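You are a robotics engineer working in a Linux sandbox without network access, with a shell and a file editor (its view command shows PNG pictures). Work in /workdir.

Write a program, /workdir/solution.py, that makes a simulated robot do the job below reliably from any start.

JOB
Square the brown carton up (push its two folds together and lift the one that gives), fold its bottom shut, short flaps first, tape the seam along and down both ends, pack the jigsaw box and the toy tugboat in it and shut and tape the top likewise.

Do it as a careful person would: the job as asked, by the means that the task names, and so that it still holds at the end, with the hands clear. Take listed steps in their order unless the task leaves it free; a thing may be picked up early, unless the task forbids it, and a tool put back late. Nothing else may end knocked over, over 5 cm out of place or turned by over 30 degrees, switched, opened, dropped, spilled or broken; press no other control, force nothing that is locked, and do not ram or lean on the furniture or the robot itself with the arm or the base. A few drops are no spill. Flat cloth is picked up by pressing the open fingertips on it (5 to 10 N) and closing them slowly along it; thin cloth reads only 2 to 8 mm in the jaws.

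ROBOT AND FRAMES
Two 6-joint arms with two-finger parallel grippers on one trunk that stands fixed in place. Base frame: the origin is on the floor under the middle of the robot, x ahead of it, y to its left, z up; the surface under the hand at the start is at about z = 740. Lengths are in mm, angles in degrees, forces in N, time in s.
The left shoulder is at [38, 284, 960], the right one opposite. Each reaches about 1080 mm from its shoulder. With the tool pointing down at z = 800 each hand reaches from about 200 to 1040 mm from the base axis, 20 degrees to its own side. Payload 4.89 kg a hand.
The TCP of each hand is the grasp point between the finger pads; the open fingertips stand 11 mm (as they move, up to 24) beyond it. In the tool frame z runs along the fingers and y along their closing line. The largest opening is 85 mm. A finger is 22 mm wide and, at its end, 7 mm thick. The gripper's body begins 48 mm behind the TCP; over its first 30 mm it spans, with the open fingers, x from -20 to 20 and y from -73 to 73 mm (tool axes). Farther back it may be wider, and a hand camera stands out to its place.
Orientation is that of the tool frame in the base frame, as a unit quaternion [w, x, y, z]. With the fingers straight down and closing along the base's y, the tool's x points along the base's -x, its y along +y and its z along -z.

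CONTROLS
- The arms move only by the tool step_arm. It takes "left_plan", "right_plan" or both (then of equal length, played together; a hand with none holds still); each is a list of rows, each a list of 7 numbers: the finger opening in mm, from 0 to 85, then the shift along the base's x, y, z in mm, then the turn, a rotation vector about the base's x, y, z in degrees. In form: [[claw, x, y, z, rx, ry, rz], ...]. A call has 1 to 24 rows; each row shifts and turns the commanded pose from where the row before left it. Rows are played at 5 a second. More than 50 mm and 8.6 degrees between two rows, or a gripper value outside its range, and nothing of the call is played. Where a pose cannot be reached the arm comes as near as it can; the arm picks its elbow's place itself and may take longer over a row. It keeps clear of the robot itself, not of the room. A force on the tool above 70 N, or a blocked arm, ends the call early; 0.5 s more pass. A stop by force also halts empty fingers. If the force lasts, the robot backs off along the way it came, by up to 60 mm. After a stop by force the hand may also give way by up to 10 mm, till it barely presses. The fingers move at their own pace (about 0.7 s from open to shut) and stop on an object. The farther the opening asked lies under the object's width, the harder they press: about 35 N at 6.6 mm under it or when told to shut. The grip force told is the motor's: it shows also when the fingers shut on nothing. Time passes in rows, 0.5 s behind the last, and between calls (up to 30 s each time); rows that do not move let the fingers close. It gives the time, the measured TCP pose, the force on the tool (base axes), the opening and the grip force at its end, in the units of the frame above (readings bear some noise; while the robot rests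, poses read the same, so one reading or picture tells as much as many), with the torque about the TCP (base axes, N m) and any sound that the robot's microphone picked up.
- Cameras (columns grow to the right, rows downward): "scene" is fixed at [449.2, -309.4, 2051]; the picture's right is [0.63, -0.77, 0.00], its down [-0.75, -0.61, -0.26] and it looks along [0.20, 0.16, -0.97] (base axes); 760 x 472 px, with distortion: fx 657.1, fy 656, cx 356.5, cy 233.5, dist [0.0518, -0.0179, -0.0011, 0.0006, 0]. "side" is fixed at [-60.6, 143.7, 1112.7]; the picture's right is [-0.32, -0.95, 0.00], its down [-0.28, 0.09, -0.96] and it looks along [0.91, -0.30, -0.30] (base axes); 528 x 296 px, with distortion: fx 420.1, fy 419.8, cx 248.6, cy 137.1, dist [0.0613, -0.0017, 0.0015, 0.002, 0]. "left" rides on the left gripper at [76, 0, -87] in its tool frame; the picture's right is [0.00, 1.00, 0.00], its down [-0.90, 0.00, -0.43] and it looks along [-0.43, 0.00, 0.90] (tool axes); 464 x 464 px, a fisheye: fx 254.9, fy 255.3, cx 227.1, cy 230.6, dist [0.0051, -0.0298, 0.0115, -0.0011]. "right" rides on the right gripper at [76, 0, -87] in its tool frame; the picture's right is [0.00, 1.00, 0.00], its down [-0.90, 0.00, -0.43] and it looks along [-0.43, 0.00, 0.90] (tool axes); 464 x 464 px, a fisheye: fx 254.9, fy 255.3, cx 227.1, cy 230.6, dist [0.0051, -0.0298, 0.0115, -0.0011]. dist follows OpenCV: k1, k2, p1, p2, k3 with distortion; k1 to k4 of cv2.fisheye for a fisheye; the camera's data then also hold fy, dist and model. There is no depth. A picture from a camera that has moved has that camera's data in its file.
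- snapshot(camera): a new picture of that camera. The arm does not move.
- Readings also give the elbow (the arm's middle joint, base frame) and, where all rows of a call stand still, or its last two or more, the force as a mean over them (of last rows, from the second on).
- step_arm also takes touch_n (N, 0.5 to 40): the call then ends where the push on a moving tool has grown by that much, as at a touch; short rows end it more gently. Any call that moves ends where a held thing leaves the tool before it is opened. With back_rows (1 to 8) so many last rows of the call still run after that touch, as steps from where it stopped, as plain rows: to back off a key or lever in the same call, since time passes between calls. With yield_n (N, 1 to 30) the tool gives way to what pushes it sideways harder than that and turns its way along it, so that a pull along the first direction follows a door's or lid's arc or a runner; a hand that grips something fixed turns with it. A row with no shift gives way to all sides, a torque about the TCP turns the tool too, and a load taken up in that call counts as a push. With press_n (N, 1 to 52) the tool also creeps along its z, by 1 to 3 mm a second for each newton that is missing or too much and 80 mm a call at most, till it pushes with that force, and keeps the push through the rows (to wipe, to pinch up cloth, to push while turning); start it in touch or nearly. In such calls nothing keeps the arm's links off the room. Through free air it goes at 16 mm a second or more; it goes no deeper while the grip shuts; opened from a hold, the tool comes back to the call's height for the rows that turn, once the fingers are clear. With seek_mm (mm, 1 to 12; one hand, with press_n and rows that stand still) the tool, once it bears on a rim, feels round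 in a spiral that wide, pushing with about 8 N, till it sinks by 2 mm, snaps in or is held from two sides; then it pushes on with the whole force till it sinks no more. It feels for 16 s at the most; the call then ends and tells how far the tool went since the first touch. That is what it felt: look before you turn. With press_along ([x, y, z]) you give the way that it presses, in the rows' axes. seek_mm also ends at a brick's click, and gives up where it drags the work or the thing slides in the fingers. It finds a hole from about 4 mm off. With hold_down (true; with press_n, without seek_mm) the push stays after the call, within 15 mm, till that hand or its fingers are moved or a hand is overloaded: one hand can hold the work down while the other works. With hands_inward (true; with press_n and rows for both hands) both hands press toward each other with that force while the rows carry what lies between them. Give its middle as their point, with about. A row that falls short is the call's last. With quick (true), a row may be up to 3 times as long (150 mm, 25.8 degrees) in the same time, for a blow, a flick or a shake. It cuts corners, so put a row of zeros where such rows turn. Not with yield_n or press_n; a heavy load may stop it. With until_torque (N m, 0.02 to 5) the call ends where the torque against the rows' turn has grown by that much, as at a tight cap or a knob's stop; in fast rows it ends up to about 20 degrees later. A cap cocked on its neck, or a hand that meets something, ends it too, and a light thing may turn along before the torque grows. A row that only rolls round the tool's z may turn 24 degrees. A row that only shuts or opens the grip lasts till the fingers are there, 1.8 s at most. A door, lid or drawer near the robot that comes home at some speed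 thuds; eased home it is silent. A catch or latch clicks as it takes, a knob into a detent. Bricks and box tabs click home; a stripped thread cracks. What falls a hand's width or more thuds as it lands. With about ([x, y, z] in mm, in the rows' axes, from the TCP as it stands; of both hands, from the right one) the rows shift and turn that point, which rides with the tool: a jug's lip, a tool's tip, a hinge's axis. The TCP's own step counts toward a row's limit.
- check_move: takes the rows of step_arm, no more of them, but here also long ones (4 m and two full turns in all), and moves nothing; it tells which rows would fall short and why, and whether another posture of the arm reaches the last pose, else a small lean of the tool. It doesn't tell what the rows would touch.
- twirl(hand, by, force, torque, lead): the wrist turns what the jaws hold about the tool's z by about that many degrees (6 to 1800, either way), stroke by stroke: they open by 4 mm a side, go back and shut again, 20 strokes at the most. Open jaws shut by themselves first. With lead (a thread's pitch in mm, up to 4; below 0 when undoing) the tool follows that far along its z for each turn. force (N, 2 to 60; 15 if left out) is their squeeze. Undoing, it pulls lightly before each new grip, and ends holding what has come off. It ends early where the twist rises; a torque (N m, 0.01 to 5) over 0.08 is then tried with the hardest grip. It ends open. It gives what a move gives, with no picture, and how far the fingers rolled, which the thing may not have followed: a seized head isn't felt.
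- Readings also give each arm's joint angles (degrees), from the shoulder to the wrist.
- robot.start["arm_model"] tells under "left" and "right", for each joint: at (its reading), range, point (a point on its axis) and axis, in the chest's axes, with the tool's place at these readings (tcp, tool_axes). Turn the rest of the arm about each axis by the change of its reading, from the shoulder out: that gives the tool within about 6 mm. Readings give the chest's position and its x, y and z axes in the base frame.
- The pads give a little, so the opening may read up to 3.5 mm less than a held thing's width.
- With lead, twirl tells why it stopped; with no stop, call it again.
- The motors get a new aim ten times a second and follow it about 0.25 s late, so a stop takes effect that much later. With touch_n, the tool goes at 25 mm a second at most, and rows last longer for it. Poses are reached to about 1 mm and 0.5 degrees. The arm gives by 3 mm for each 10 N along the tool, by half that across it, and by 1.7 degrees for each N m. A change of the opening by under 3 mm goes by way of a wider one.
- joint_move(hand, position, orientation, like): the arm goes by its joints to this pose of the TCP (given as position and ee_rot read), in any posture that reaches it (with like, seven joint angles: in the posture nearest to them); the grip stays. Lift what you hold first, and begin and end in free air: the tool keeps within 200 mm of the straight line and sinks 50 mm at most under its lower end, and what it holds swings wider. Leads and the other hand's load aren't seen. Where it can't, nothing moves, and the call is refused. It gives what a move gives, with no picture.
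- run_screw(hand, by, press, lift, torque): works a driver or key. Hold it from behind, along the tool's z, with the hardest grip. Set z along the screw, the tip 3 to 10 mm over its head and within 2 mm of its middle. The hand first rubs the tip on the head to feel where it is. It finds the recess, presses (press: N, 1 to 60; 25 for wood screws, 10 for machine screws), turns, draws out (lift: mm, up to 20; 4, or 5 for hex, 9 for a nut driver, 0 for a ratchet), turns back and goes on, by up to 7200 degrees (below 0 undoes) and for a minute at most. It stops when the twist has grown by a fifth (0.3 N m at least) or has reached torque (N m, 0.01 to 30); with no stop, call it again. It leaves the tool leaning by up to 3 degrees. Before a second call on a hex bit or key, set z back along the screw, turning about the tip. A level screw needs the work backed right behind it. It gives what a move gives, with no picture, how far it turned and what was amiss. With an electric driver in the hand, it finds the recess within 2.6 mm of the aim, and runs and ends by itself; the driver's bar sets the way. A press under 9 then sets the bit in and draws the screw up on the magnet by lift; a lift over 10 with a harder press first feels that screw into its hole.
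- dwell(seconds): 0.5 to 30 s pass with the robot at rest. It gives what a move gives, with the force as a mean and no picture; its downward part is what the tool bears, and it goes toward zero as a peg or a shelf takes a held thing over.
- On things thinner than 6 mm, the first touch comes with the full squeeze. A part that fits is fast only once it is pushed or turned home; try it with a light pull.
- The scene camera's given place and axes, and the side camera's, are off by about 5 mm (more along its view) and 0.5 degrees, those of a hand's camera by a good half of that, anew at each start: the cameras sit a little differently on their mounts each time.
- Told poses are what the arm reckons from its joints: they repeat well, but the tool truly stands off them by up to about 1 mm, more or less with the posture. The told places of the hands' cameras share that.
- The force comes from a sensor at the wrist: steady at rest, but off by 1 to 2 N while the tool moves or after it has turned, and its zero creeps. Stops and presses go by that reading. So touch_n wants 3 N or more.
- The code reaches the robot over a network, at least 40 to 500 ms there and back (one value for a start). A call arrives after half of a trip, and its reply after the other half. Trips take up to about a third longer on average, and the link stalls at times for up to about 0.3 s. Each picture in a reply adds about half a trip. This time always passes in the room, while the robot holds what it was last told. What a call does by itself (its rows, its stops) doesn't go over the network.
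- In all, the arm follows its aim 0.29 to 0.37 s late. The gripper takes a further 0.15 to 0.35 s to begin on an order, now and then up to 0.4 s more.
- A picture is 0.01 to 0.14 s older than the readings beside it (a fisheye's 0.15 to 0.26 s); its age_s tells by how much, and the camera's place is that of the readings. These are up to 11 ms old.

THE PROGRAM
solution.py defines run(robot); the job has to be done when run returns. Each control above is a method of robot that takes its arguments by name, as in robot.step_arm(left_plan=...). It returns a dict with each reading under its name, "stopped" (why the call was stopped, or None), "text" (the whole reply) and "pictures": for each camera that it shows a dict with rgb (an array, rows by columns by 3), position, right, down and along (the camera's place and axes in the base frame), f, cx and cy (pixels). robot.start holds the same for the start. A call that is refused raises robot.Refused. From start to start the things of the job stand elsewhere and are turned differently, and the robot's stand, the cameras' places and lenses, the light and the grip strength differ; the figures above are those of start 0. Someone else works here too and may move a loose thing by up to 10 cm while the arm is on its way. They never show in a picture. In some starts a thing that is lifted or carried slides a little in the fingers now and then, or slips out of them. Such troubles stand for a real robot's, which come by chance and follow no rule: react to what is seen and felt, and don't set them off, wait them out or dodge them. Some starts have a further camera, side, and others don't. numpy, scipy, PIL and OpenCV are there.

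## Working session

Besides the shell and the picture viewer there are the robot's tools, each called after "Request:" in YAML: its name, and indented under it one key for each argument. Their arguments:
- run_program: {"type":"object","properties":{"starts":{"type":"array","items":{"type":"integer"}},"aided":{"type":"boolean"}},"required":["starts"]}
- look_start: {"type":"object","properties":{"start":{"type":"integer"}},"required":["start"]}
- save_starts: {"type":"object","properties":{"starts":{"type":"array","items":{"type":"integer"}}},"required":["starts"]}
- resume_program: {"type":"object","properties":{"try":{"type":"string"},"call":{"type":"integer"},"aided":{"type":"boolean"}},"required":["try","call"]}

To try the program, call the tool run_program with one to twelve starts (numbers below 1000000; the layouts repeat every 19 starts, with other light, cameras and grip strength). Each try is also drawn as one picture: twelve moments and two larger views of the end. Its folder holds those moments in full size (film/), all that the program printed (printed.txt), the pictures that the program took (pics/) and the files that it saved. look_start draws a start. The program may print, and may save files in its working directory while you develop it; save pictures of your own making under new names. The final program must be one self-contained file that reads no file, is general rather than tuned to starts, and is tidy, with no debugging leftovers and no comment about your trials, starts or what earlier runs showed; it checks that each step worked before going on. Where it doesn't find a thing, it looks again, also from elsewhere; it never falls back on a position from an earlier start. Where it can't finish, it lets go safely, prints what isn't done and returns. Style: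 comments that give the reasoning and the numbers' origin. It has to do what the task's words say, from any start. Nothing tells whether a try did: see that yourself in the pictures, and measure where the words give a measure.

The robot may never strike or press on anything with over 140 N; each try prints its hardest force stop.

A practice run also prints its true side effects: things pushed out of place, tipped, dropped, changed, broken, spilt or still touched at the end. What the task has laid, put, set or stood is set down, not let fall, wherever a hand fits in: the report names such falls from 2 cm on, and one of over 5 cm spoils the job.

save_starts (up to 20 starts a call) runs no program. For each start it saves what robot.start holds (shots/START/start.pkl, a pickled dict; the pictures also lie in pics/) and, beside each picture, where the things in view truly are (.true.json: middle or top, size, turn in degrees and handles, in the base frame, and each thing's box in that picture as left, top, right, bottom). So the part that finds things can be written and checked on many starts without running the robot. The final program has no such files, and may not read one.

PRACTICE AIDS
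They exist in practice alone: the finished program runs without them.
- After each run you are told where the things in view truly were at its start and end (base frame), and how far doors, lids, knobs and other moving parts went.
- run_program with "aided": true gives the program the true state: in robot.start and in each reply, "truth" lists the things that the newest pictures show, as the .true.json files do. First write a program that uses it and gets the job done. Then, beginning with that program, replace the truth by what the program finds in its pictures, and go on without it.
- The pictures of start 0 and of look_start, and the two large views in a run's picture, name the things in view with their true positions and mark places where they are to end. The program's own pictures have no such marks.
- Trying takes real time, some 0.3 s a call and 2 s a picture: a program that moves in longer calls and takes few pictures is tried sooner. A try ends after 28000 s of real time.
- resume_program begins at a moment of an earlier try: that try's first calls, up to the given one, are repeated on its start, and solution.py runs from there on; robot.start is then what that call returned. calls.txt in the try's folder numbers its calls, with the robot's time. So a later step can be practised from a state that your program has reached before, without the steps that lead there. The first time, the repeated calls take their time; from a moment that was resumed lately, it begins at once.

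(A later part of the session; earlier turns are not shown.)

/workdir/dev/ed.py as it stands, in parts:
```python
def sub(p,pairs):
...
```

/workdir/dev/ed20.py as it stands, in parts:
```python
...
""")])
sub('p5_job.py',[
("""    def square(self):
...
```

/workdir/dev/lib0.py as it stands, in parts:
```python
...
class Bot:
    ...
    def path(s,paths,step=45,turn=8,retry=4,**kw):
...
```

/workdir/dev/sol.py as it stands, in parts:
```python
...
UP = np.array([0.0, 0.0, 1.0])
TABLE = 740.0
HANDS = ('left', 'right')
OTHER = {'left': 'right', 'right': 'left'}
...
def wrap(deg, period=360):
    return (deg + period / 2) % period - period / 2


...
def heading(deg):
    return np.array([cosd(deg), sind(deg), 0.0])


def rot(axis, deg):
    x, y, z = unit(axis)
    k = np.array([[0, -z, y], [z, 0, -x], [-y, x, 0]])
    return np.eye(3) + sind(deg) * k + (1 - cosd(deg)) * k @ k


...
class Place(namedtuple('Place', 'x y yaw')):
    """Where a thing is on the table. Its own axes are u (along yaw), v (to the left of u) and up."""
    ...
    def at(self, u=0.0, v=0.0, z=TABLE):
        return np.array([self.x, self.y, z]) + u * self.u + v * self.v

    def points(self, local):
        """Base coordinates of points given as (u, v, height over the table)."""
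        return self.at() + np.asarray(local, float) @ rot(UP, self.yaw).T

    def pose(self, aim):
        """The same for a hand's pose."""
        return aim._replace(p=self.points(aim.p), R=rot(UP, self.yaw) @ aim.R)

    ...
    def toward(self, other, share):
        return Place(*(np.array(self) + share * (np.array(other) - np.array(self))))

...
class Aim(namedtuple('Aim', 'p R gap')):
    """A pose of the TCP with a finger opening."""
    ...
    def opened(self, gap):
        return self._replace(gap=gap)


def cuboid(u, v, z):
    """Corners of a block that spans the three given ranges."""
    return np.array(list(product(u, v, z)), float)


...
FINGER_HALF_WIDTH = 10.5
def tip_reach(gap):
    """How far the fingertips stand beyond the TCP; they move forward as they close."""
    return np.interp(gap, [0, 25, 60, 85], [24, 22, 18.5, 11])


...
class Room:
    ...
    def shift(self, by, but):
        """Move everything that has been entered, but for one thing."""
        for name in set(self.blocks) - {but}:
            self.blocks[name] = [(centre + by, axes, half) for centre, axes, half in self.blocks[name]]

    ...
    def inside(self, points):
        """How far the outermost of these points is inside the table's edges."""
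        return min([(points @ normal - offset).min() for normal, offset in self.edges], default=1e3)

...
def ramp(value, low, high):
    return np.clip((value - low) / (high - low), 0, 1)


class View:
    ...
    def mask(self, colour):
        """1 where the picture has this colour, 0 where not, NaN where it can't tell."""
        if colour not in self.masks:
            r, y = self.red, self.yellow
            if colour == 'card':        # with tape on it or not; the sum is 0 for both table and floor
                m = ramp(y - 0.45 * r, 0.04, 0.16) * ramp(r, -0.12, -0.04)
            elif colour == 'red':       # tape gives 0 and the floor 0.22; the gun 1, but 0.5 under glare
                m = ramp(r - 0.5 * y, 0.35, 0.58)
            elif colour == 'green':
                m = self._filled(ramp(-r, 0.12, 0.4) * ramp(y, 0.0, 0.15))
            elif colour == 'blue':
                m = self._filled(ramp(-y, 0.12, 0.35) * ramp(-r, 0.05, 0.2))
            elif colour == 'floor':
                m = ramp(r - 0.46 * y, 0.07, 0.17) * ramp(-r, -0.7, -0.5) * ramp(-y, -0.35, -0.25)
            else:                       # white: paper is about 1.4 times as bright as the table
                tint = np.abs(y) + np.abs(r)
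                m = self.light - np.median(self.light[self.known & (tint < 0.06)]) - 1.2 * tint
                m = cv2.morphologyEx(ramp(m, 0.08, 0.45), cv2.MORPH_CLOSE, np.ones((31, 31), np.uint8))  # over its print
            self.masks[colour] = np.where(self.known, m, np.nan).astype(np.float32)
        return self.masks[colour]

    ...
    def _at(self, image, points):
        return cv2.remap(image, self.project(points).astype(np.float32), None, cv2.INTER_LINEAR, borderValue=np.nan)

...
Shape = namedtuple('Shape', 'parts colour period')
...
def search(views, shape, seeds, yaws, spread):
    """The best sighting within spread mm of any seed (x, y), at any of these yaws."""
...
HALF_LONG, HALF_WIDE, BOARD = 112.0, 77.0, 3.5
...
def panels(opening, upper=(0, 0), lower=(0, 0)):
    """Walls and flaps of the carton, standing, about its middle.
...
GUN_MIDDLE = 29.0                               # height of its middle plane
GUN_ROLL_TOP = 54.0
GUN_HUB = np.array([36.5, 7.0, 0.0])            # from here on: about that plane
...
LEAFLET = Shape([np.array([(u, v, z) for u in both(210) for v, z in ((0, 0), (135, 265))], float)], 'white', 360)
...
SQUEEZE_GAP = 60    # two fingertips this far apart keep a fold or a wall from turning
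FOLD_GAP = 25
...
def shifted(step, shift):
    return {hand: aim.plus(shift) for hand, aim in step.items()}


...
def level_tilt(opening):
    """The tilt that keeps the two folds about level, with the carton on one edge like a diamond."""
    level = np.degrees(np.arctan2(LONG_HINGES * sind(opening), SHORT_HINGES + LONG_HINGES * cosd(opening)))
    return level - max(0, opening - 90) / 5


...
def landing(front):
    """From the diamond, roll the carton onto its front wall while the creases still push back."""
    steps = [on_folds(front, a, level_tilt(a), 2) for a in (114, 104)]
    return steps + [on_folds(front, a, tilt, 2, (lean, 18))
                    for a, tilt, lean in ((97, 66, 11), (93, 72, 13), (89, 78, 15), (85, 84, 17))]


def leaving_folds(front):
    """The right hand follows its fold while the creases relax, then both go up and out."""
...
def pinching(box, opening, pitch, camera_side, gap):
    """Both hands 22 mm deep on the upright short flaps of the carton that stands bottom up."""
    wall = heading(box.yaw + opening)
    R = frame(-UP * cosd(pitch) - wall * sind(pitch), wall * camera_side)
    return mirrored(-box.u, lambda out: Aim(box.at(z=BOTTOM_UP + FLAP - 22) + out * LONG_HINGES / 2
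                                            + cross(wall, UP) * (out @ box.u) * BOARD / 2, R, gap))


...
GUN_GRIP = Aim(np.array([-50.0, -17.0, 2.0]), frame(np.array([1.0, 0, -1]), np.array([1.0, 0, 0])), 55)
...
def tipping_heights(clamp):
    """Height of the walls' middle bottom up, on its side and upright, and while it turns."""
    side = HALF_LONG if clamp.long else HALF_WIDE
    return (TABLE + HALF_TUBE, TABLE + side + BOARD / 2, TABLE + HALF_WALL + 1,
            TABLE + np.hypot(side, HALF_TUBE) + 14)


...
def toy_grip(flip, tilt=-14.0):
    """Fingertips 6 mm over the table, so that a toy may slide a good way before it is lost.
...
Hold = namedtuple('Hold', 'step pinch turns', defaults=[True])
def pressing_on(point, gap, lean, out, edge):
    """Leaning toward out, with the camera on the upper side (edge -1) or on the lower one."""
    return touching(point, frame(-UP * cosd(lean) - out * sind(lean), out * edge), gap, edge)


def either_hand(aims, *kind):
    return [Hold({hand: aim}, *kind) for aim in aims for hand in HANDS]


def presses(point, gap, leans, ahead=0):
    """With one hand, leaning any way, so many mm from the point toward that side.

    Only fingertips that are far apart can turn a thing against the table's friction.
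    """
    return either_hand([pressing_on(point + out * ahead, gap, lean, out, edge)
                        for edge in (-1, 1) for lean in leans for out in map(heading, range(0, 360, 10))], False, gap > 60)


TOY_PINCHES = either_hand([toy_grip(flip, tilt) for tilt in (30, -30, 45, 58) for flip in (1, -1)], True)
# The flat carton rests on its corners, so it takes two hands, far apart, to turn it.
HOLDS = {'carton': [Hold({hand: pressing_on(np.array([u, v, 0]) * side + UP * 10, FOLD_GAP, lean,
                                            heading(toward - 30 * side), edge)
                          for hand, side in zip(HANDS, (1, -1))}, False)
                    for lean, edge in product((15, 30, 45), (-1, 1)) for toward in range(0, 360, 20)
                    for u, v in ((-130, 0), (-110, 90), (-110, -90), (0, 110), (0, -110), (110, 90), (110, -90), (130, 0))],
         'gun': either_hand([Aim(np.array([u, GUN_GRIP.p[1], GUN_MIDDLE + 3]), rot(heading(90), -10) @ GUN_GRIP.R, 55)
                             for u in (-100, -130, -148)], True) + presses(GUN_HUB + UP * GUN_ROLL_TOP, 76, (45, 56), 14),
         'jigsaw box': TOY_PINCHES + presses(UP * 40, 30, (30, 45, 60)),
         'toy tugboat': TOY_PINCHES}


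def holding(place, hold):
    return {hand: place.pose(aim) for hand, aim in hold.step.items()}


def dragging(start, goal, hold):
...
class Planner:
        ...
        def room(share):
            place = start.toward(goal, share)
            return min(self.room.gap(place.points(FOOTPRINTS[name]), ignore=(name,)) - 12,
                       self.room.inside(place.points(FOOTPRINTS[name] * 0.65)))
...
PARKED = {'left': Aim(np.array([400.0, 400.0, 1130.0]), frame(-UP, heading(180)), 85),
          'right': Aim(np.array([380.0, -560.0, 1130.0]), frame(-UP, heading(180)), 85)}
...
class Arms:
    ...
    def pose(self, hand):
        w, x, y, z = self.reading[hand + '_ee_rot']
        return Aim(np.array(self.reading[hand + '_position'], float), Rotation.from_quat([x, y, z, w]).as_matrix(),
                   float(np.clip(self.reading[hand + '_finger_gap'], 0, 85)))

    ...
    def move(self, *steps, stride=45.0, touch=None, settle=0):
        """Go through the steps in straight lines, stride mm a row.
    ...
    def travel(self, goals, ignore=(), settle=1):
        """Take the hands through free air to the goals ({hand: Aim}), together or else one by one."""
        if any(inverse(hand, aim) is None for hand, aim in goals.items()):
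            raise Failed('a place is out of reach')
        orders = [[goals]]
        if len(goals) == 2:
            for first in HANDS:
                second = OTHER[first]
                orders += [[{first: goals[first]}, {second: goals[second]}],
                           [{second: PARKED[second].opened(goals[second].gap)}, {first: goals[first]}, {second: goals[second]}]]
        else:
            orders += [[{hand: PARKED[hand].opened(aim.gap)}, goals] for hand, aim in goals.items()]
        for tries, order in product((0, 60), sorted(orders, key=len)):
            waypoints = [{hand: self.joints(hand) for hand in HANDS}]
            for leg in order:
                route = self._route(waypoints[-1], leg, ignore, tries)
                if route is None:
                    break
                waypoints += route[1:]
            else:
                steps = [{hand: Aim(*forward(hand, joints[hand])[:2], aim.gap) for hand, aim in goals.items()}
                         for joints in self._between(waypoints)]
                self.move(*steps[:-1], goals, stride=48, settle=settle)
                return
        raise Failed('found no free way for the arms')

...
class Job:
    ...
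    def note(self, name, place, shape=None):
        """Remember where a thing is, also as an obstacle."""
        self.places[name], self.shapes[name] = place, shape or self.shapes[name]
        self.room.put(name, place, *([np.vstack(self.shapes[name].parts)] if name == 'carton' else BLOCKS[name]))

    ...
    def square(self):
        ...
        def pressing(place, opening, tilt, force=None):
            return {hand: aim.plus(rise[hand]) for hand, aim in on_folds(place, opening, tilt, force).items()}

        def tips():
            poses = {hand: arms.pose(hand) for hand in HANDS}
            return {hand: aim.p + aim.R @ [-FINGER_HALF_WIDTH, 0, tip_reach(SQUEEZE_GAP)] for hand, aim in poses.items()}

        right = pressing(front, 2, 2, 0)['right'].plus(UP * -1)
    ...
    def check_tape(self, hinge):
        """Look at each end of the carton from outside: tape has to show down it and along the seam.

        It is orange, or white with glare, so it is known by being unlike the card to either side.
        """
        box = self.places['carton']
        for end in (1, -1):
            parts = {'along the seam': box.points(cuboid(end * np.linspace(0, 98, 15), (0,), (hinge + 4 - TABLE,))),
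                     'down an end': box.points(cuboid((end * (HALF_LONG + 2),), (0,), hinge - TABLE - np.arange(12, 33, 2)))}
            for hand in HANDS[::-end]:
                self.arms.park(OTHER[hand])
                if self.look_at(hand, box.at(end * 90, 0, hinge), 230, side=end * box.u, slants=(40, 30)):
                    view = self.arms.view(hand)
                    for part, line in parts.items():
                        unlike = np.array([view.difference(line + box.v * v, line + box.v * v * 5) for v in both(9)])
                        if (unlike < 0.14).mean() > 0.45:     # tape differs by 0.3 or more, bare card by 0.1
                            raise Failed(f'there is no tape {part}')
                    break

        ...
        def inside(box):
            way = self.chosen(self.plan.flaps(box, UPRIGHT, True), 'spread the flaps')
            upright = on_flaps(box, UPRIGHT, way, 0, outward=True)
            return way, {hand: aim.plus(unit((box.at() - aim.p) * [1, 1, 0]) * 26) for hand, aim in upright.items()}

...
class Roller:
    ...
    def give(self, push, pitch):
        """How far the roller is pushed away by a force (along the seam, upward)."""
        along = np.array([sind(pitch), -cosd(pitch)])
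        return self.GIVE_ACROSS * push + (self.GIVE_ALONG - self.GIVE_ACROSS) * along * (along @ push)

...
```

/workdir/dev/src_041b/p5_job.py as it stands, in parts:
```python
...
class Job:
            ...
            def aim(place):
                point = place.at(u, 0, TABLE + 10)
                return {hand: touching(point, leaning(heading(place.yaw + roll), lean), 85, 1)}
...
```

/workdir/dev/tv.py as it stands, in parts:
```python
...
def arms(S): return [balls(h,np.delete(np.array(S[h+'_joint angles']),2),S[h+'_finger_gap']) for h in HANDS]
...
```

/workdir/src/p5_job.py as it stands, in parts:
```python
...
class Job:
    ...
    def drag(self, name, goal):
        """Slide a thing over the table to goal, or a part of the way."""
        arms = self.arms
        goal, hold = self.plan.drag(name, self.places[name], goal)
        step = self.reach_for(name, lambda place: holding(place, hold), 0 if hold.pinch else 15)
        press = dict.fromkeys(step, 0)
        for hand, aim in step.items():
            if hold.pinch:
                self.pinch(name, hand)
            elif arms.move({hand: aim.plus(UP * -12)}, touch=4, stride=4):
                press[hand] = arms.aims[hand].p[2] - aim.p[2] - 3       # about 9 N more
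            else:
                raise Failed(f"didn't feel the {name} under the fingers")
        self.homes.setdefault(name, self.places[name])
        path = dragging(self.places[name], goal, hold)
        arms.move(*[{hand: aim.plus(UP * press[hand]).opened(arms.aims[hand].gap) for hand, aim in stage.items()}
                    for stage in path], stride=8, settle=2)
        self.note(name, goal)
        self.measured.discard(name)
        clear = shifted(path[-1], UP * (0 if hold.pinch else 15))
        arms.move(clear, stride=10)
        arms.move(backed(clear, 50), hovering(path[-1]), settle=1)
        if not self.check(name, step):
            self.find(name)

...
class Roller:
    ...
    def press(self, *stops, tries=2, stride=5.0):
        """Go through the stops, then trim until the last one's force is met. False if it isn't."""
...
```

```bash
cd /workdir/dev; cat > ed22.py <<'E'
from ed import sub
sub('p5_job.py',[("""                press[hand] = arms.aims[hand].p[2] - aim.p[2] - 3       # about 9 N more
""","""                # Press with 13 N. Arm and fingers give by 0.3 mm a newton along the tool and by 1.1 across it.
                press[hand] = arms.aims[hand].p[2] - aim.p[2] - 13 * (1.1 - 0.8 * aim.R[2, 2] ** 2)
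""")])
E
python3 ed22.py; ./build.py final; awk 'length>120{print FILENAME":"FNR": "$0}' ../src/*; python3 -m pyflakes ../solution.py 2>&1 | head; python3 - <<'E'
import re,ast
s=open('/workdir/solution.py').read(); t=ast.parse(s)
names=set()
for n in ast.walk(t):
    if isinstance(n,(ast.FunctionDef,ast.ClassDef)): names.add(n.name)
for n in t.body:
    if isinstance(n,ast.Assign):
        for x in ast.walk(n.targets[0]):
            if isinstance(x,ast.Name): names.add(x.id)
for m in re.findall(r'self\.(\w+)',s): names.add(m)
print([n for n in names if len(re.findall(r'\b'+n+r'\b',s))<2])
E
```

```text
../src/p2_vision.py:73:                 m = cv2.morphologyEx(ramp(m, 0.08, 0.45), cv2.MORPH_CLOSE, np.ones((31, 31), np.uint8))  # over its print
../src/p2_vision.py:108:         looks = [self._at(np.float32(image), np.array([first, second])) for image in (self.red, self.yellow, self.light / 2)]
../src/p2_vision.py:320: TOYS = {'jigsaw box': [Shape([cuboid(both(65), both(wide / 2), (0, high))], 'green', 180) for wide, high in ((55, 40), (40, 55))],
../src/p3_poses.py:207:     return Shape([part @ turn.T + UP * (tipping_heights(clamp)[1] - TABLE) for part in panels(90, (90, 90))], 'card', 360)
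../src/p3_poses.py:262:                         for edge in (-1, 1) for lean in leans for out in map(heading, range(0, 360, 10))], False, gap > 60)
../src/p3_poses.py:271:                     for u, v in ((-130, 0), (-110, 90), (-110, -90), (0, 110), (0, -110), (110, 90), (110, -90), (130, 0))],
../src/p3_poses.py:273:                              for u in (-100, -130, -148)], True) + presses(GUN_HUB + UP * GUN_ROLL_TOP, 76, (45, 56), 14),
../src/p3_poses.py:343:         shares = ((1, 1), (0.6, 1), (0.3, 1), (0, 1), (0.6, 0.6), (0, 0.6), (0.3, 0.3), (1, 0), (0.6, 0), (0.35, 0), (0.2, 0))
../src/p3_poses.py:417:         return min(self.room.gap(place.points(grid), ignore=('carton',)) - 10, self.room.inside(place.points(loaded)) - 8)
../src/p3_poses.py:427:                  lambda **kw: max((self.packing('jigsaw box', box, hand, **kw) for hand in HANDS), key=lambda way: way[0]))
../src/p3_poses.py:464:                 steps = [shifted(halfway, UP * 50), shifted(diamond, UP * 50), landing(place)[-1], leaving_folds(place)[-1]]
../src/p4_arms.py:183:                            [{second: PARKED[second].opened(goals[second].gap)}, {first: goals[first]}, {second: goals[second]}]]
../src/p5_job.py:68:         self.note(name, Place(place.x + shift[0], place.y + shift[1], usual + wrap(place.yaw - usual, shape.period)), shape)
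../src/p5_job.py:187:         fits = [search([view], LEAFLET, [(carton.at() + 290 * normal)[:2]], [np.degrees(np.arctan2(-normal[0], normal[1]))], 200)
../src/p5_job.py:352:             return {hand: aim.p + aim.R @ [-FINGER_HALF_WIDTH, 0, tip_reach(SQUEEZE_GAP)] for hand, aim in poses.items()}
../src/p5_job.py:366:         arms.move(*[pressing(front, a, np.interp(a, (15, 50), (2, level_tilt(50)))) for a in range(20, 51, 5)], stride=8)
../src/p5_job.py:369:         carried = [shifted(pressing(front.toward(target, k), 116, level_tilt(116)), UP * 50) for k in np.linspace(0, 1, 7)]
../src/p5_job.py:431:             arms.move(*[shifted(pinching(box.toward(self.spot, k), bent, *way, 0), UP * 65) for k in np.linspace(0, 1, 7)], stride=20)
../src/p5_job.py:577:                      'down an end': box.points(cuboid((end * (HALF_LONG + 2),), (0,), hinge - TABLE - np.arange(12, 33, 2)))}
../src/p5_job.py:814:             self.error -= normal * np.clip(0.7 * missing * (self.give(normal, pitch) @ normal), -5, 5) * (abs(missing) > 0.7)
python3.13: No module named pyflakes
[]
```

```bash
cd /workdir/dev; cp ../solution.py before_tidy.py; cat > ed23.py <<'E'
from ed import sub
sub('p2_vision.py',[
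("""                m = cv2.morphologyEx(ramp(m, 0.08, 0.45), cv2.MORPH_CLOSE, np.ones((31, 31), np.uint8))  # over its print
""","""                m = cv2.morphologyEx(ramp(m, 0.08, 0.45), cv2.MORPH_CLOSE, np.ones((31, 31), np.uint8))
"""),
("# white: paper is about 1.4 times as bright as the table","# white: between its print, paper is 1.4 times as bright as the table"),
("""        looks = [self._at(np.float32(image), np.array([first, second])) for image in (self.red, self.yellow, self.light / 2)]
""","""        looks = [self._at(np.float32(image), np.array([first, second]))
                 for image in (self.red, self.yellow, self.light / 2)]
"""),
("""'green', 180) for wide, high in ((55, 40), (40, 55))],""","""'green', 180)
                       for wide, high in ((55, 40), (40, 55))],""")])
sub('p3_poses.py',[
("""    return Shape([part @ turn.T + UP * (tipping_heights(clamp)[1] - TABLE) for part in panels(90, (90, 90))], 'card', 360)
""","""    middle = UP * (tipping_heights(clamp)[1] - TABLE)
    return Shape([part @ turn.T + middle for part in panels(90, (90, 90))], 'card', 360)
"""),
("""    return either_hand([pressing_on(point + out * ahead, gap, lean, out, edge)
                        for edge in (-1, 1) for lean in leans for out in map(heading, range(0, 360, 10))], False, gap > 60)
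""","""    aims = [pressing_on(point + out * ahead, gap, lean, out, edge)
            for edge in (-1, 1) for lean in leans for out in map(heading, range(0, 360, 10))]
    return either_hand(aims, False, gap > 60)
"""),
(("TOY_PINCHES = either_hand","def holding(place, hold)"),
"""TOY_PINCHES = either_hand([toy_grip(flip, tilt) for tilt in (30, -30, 45, 58) for flip in (1, -1)], True)
HANDLE_PINCHES = either_hand([Aim(np.array([u, GUN_GRIP.p[1], GUN_MIDDLE + 3]), rot(heading(90), -10) @ GUN_GRIP.R, 55)
                              for u in (-100, -130, -148)], True)
# The flat carton rests on its corners, so it takes two hands, far apart, to turn it.
CARTON_PRESSES = [Hold({hand: pressing_on(np.array([u, v, 0]) * side + UP * 10, FOLD_GAP, lean,
                                          heading(toward - 30 * side), edge)
                        for hand, side in zip(HANDS, (1, -1))}, False)
                  for lean, edge in product((15, 30, 45), (-1, 1)) for toward in range(0, 360, 20)
                  for u, v in ((-130, 0), (-110, 90), (-110, -90), (0, 110), (0, -110),
                               (110, 90), (110, -90), (130, 0))]
HOLDS = {'carton': CARTON_PRESSES,
         'gun': HANDLE_PINCHES + presses(GUN_HUB + UP * GUN_ROLL_TOP, 76, (45, 56), 14),
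         'jigsaw box': TOY_PINCHES + presses(UP * 40, 30, (30, 45, 60)),
         'toy tugboat': TOY_PINCHES}


"""),
("(0.3, 0.3), (1, 0), (0.6, 0), (0.35, 0), (0.2, 0))","(0.3, 0.3),\n                  (1, 0), (0.6, 0), (0.35, 0), (0.2, 0))"),
("ignore=('carton',)) - 10, self.room.inside(place.points(loaded)) - 8)","ignore=('carton',)) - 10,\n                   self.room.inside(place.points(loaded)) - 8)"),
("for hand in HANDS), key=lambda way: way[0]))","for hand in HANDS),\n                                  key=lambda way: way[0]))"),
("shifted(diamond, UP * 50), landing(place)[-1], leaving_folds(place)[-1]]","shifted(diamond, UP * 50),\n                         landing(place)[-1], leaving_folds(place)[-1]]")])
sub('p4_arms.py',[("""                second = OTHER[first]
                orders += [[{first: goals[first]}, {second: goals[second]}],
                           [{second: PARKED[second].opened(goals[second].gap)}, {first: goals[first]}, {second: goals[second]}]]
""","""                second = OTHER[first]
                one_by_one = [{first: goals[first]}, {second: goals[second]}]
                orders += [one_by_one, [{second: PARKED[second].opened(goals[second].gap)}, *one_by_one]]
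""")])
sub('p5_job.py',[
("""        self.note(name, Place(place.x + shift[0], place.y + shift[1], usual + wrap(place.yaw - usual, shape.period)), shape)
""","""        self.note(name, Place(*(place.at() + shift)[:2], usual + wrap(place.yaw - usual, shape.period)), shape)
"""),
("""        fits = [search([view], LEAFLET, [(carton.at() + 290 * normal)[:2]], [np.degrees(np.arctan2(-normal[0], normal[1]))], 200)
                for normal in (rot(UP, turn) @ edges[0][0] for turn in (0, 90, -90))]
""","""        inward = np.degrees(np.arctan2(edges[0][0][1], edges[0][0][0]))
        fits = [search([view], LEAFLET, [(carton.at() + 290 * heading(yaw + 90))[:2]], [yaw], 200)
                for yaw in wrap(inward - 90 + np.array([0, 90, -90]))]
"""),
("""            poses = {hand: arms.pose(hand) for hand in HANDS}
            return {hand: aim.p + aim.R @ [-FINGER_HALF_WIDTH, 0, tip_reach(SQUEEZE_GAP)] for hand, aim in poses.items()}
""","""            edge = [-FINGER_HALF_WIDTH, 0, tip_reach(SQUEEZE_GAP)]
            return {hand: arms.pose(hand).p + arms.pose(hand).R @ edge for hand in HANDS}
"""),
("""        arms.move(*[pressing(front, a, np.interp(a, (15, 50), (2, level_tilt(50)))) for a in range(20, 51, 5)], stride=8)
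""","""        rolling_up = [pressing(front, a, np.interp(a, (15, 50), (2, level_tilt(50)))) for a in range(20, 51, 5)]
        arms.move(*rolling_up, stride=8)
"""),
("""116, level_tilt(116)), UP * 50) for k in np.linspace(0, 1, 7)]""","""116, level_tilt(116)), UP * 50)
                   for k in np.linspace(0, 1, 7)]"""),
("""            arms.move(*[shifted(pinching(box.toward(self.spot, k), bent, *way, 0), UP * 65) for k in np.linspace(0, 1, 7)], stride=20)
""","""            arms.move(*[shifted(pinching(box.toward(self.spot, k), bent, *way, 0), UP * 65)
                        for k in np.linspace(0, 1, 7)], stride=20)
"""),
("""            parts = {'along the seam': box.points(cuboid(end * np.linspace(0, 98, 15), (0,), (hinge + 4 - TABLE,))),
                     'down an end': box.points(cuboid((end * (HALF_LONG + 2),), (0,), hinge - TABLE - np.arange(12, 33, 2)))}
""","""            parts = {'along the seam': box.points(cuboid(end * np.linspace(0, 98, 15), (0,), (top + 4,))),
                     'down an end': box.points(cuboid((end * (HALF_LONG + 2),), (0,), top - np.arange(12, 33, 2)))}
"""),
("""        box = self.places['carton']
        for end in (1, -1):""","""        box, top = self.places['carton'], hinge - TABLE
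        for end in (1, -1):"""),
("""            self.error -= normal * np.clip(0.7 * missing * (self.give(normal, pitch) @ normal), -5, 5) * (abs(missing) > 0.7)
""","""            if abs(missing) > 0.7:
                self.error -= normal * np.clip(0.7 * missing * (self.give(normal, pitch) @ normal), -5, 5)
""")])
E
python3 ed23.py; ./build.py final; awk 'length>120{print FILENAME":"FNR": "$0}' ../src/*; diff before_tidy.py ../solution.py | grep -c '^>' ; python3 - <<'E'
import numpy as np,sys
sys.path.insert(0,'/workdir/dev')
from sol import *
for a in (3,42,-100,170):
    n0=heading(a)
    for turn in (0,90,-90):
        n=rot(UP,turn)@n0; y=wrap(a-90+turn); assert np.allclose(heading(y+90),n) and abs(wrap(y-np.degrees(np.arctan2(-n[0],n[1]))))<1e-6
print('ok',[len(v) for v in HOLDS.values()])
import before_tidy as B; print([len(v) for v in B.HOLDS.values()])
E
(timeout 100 python3 mock.py 0 13 > o1.txt 2>&1 &  timeout 100 python3 mock.py 7 12 > o2.txt 2>&1; wait); cat o1.txt o2.txt; rm -rf src_051; cp -r ../src src_051
```

```text
48
ok [864, 294, 448, 16]
[864, 294, 448, 16]
layout 0: 
   drag carton [ 767. -160.  -32.] [ 750. -149.  -52.] [ 750. -149.  -52.]The carton is packed and taped.
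   sim 1066 s, cpu 13 s (8, 'tape')
layout 13: 
   drag carton [ 654. -126.  -63.] [ 690. -152.  -63.] [ 690. -152.  -63.]The carton is packed and taped.
   sim 1068 s, cpu 13 s (8, 'tape')
layout 7: The carton is packed and taped.
   sim 1049 s, cpu 16 s (8, 'tape')
layout 12: The carton is packed and taped.
   sim 1023 s, cpu 17 s (8, 'tape')
```

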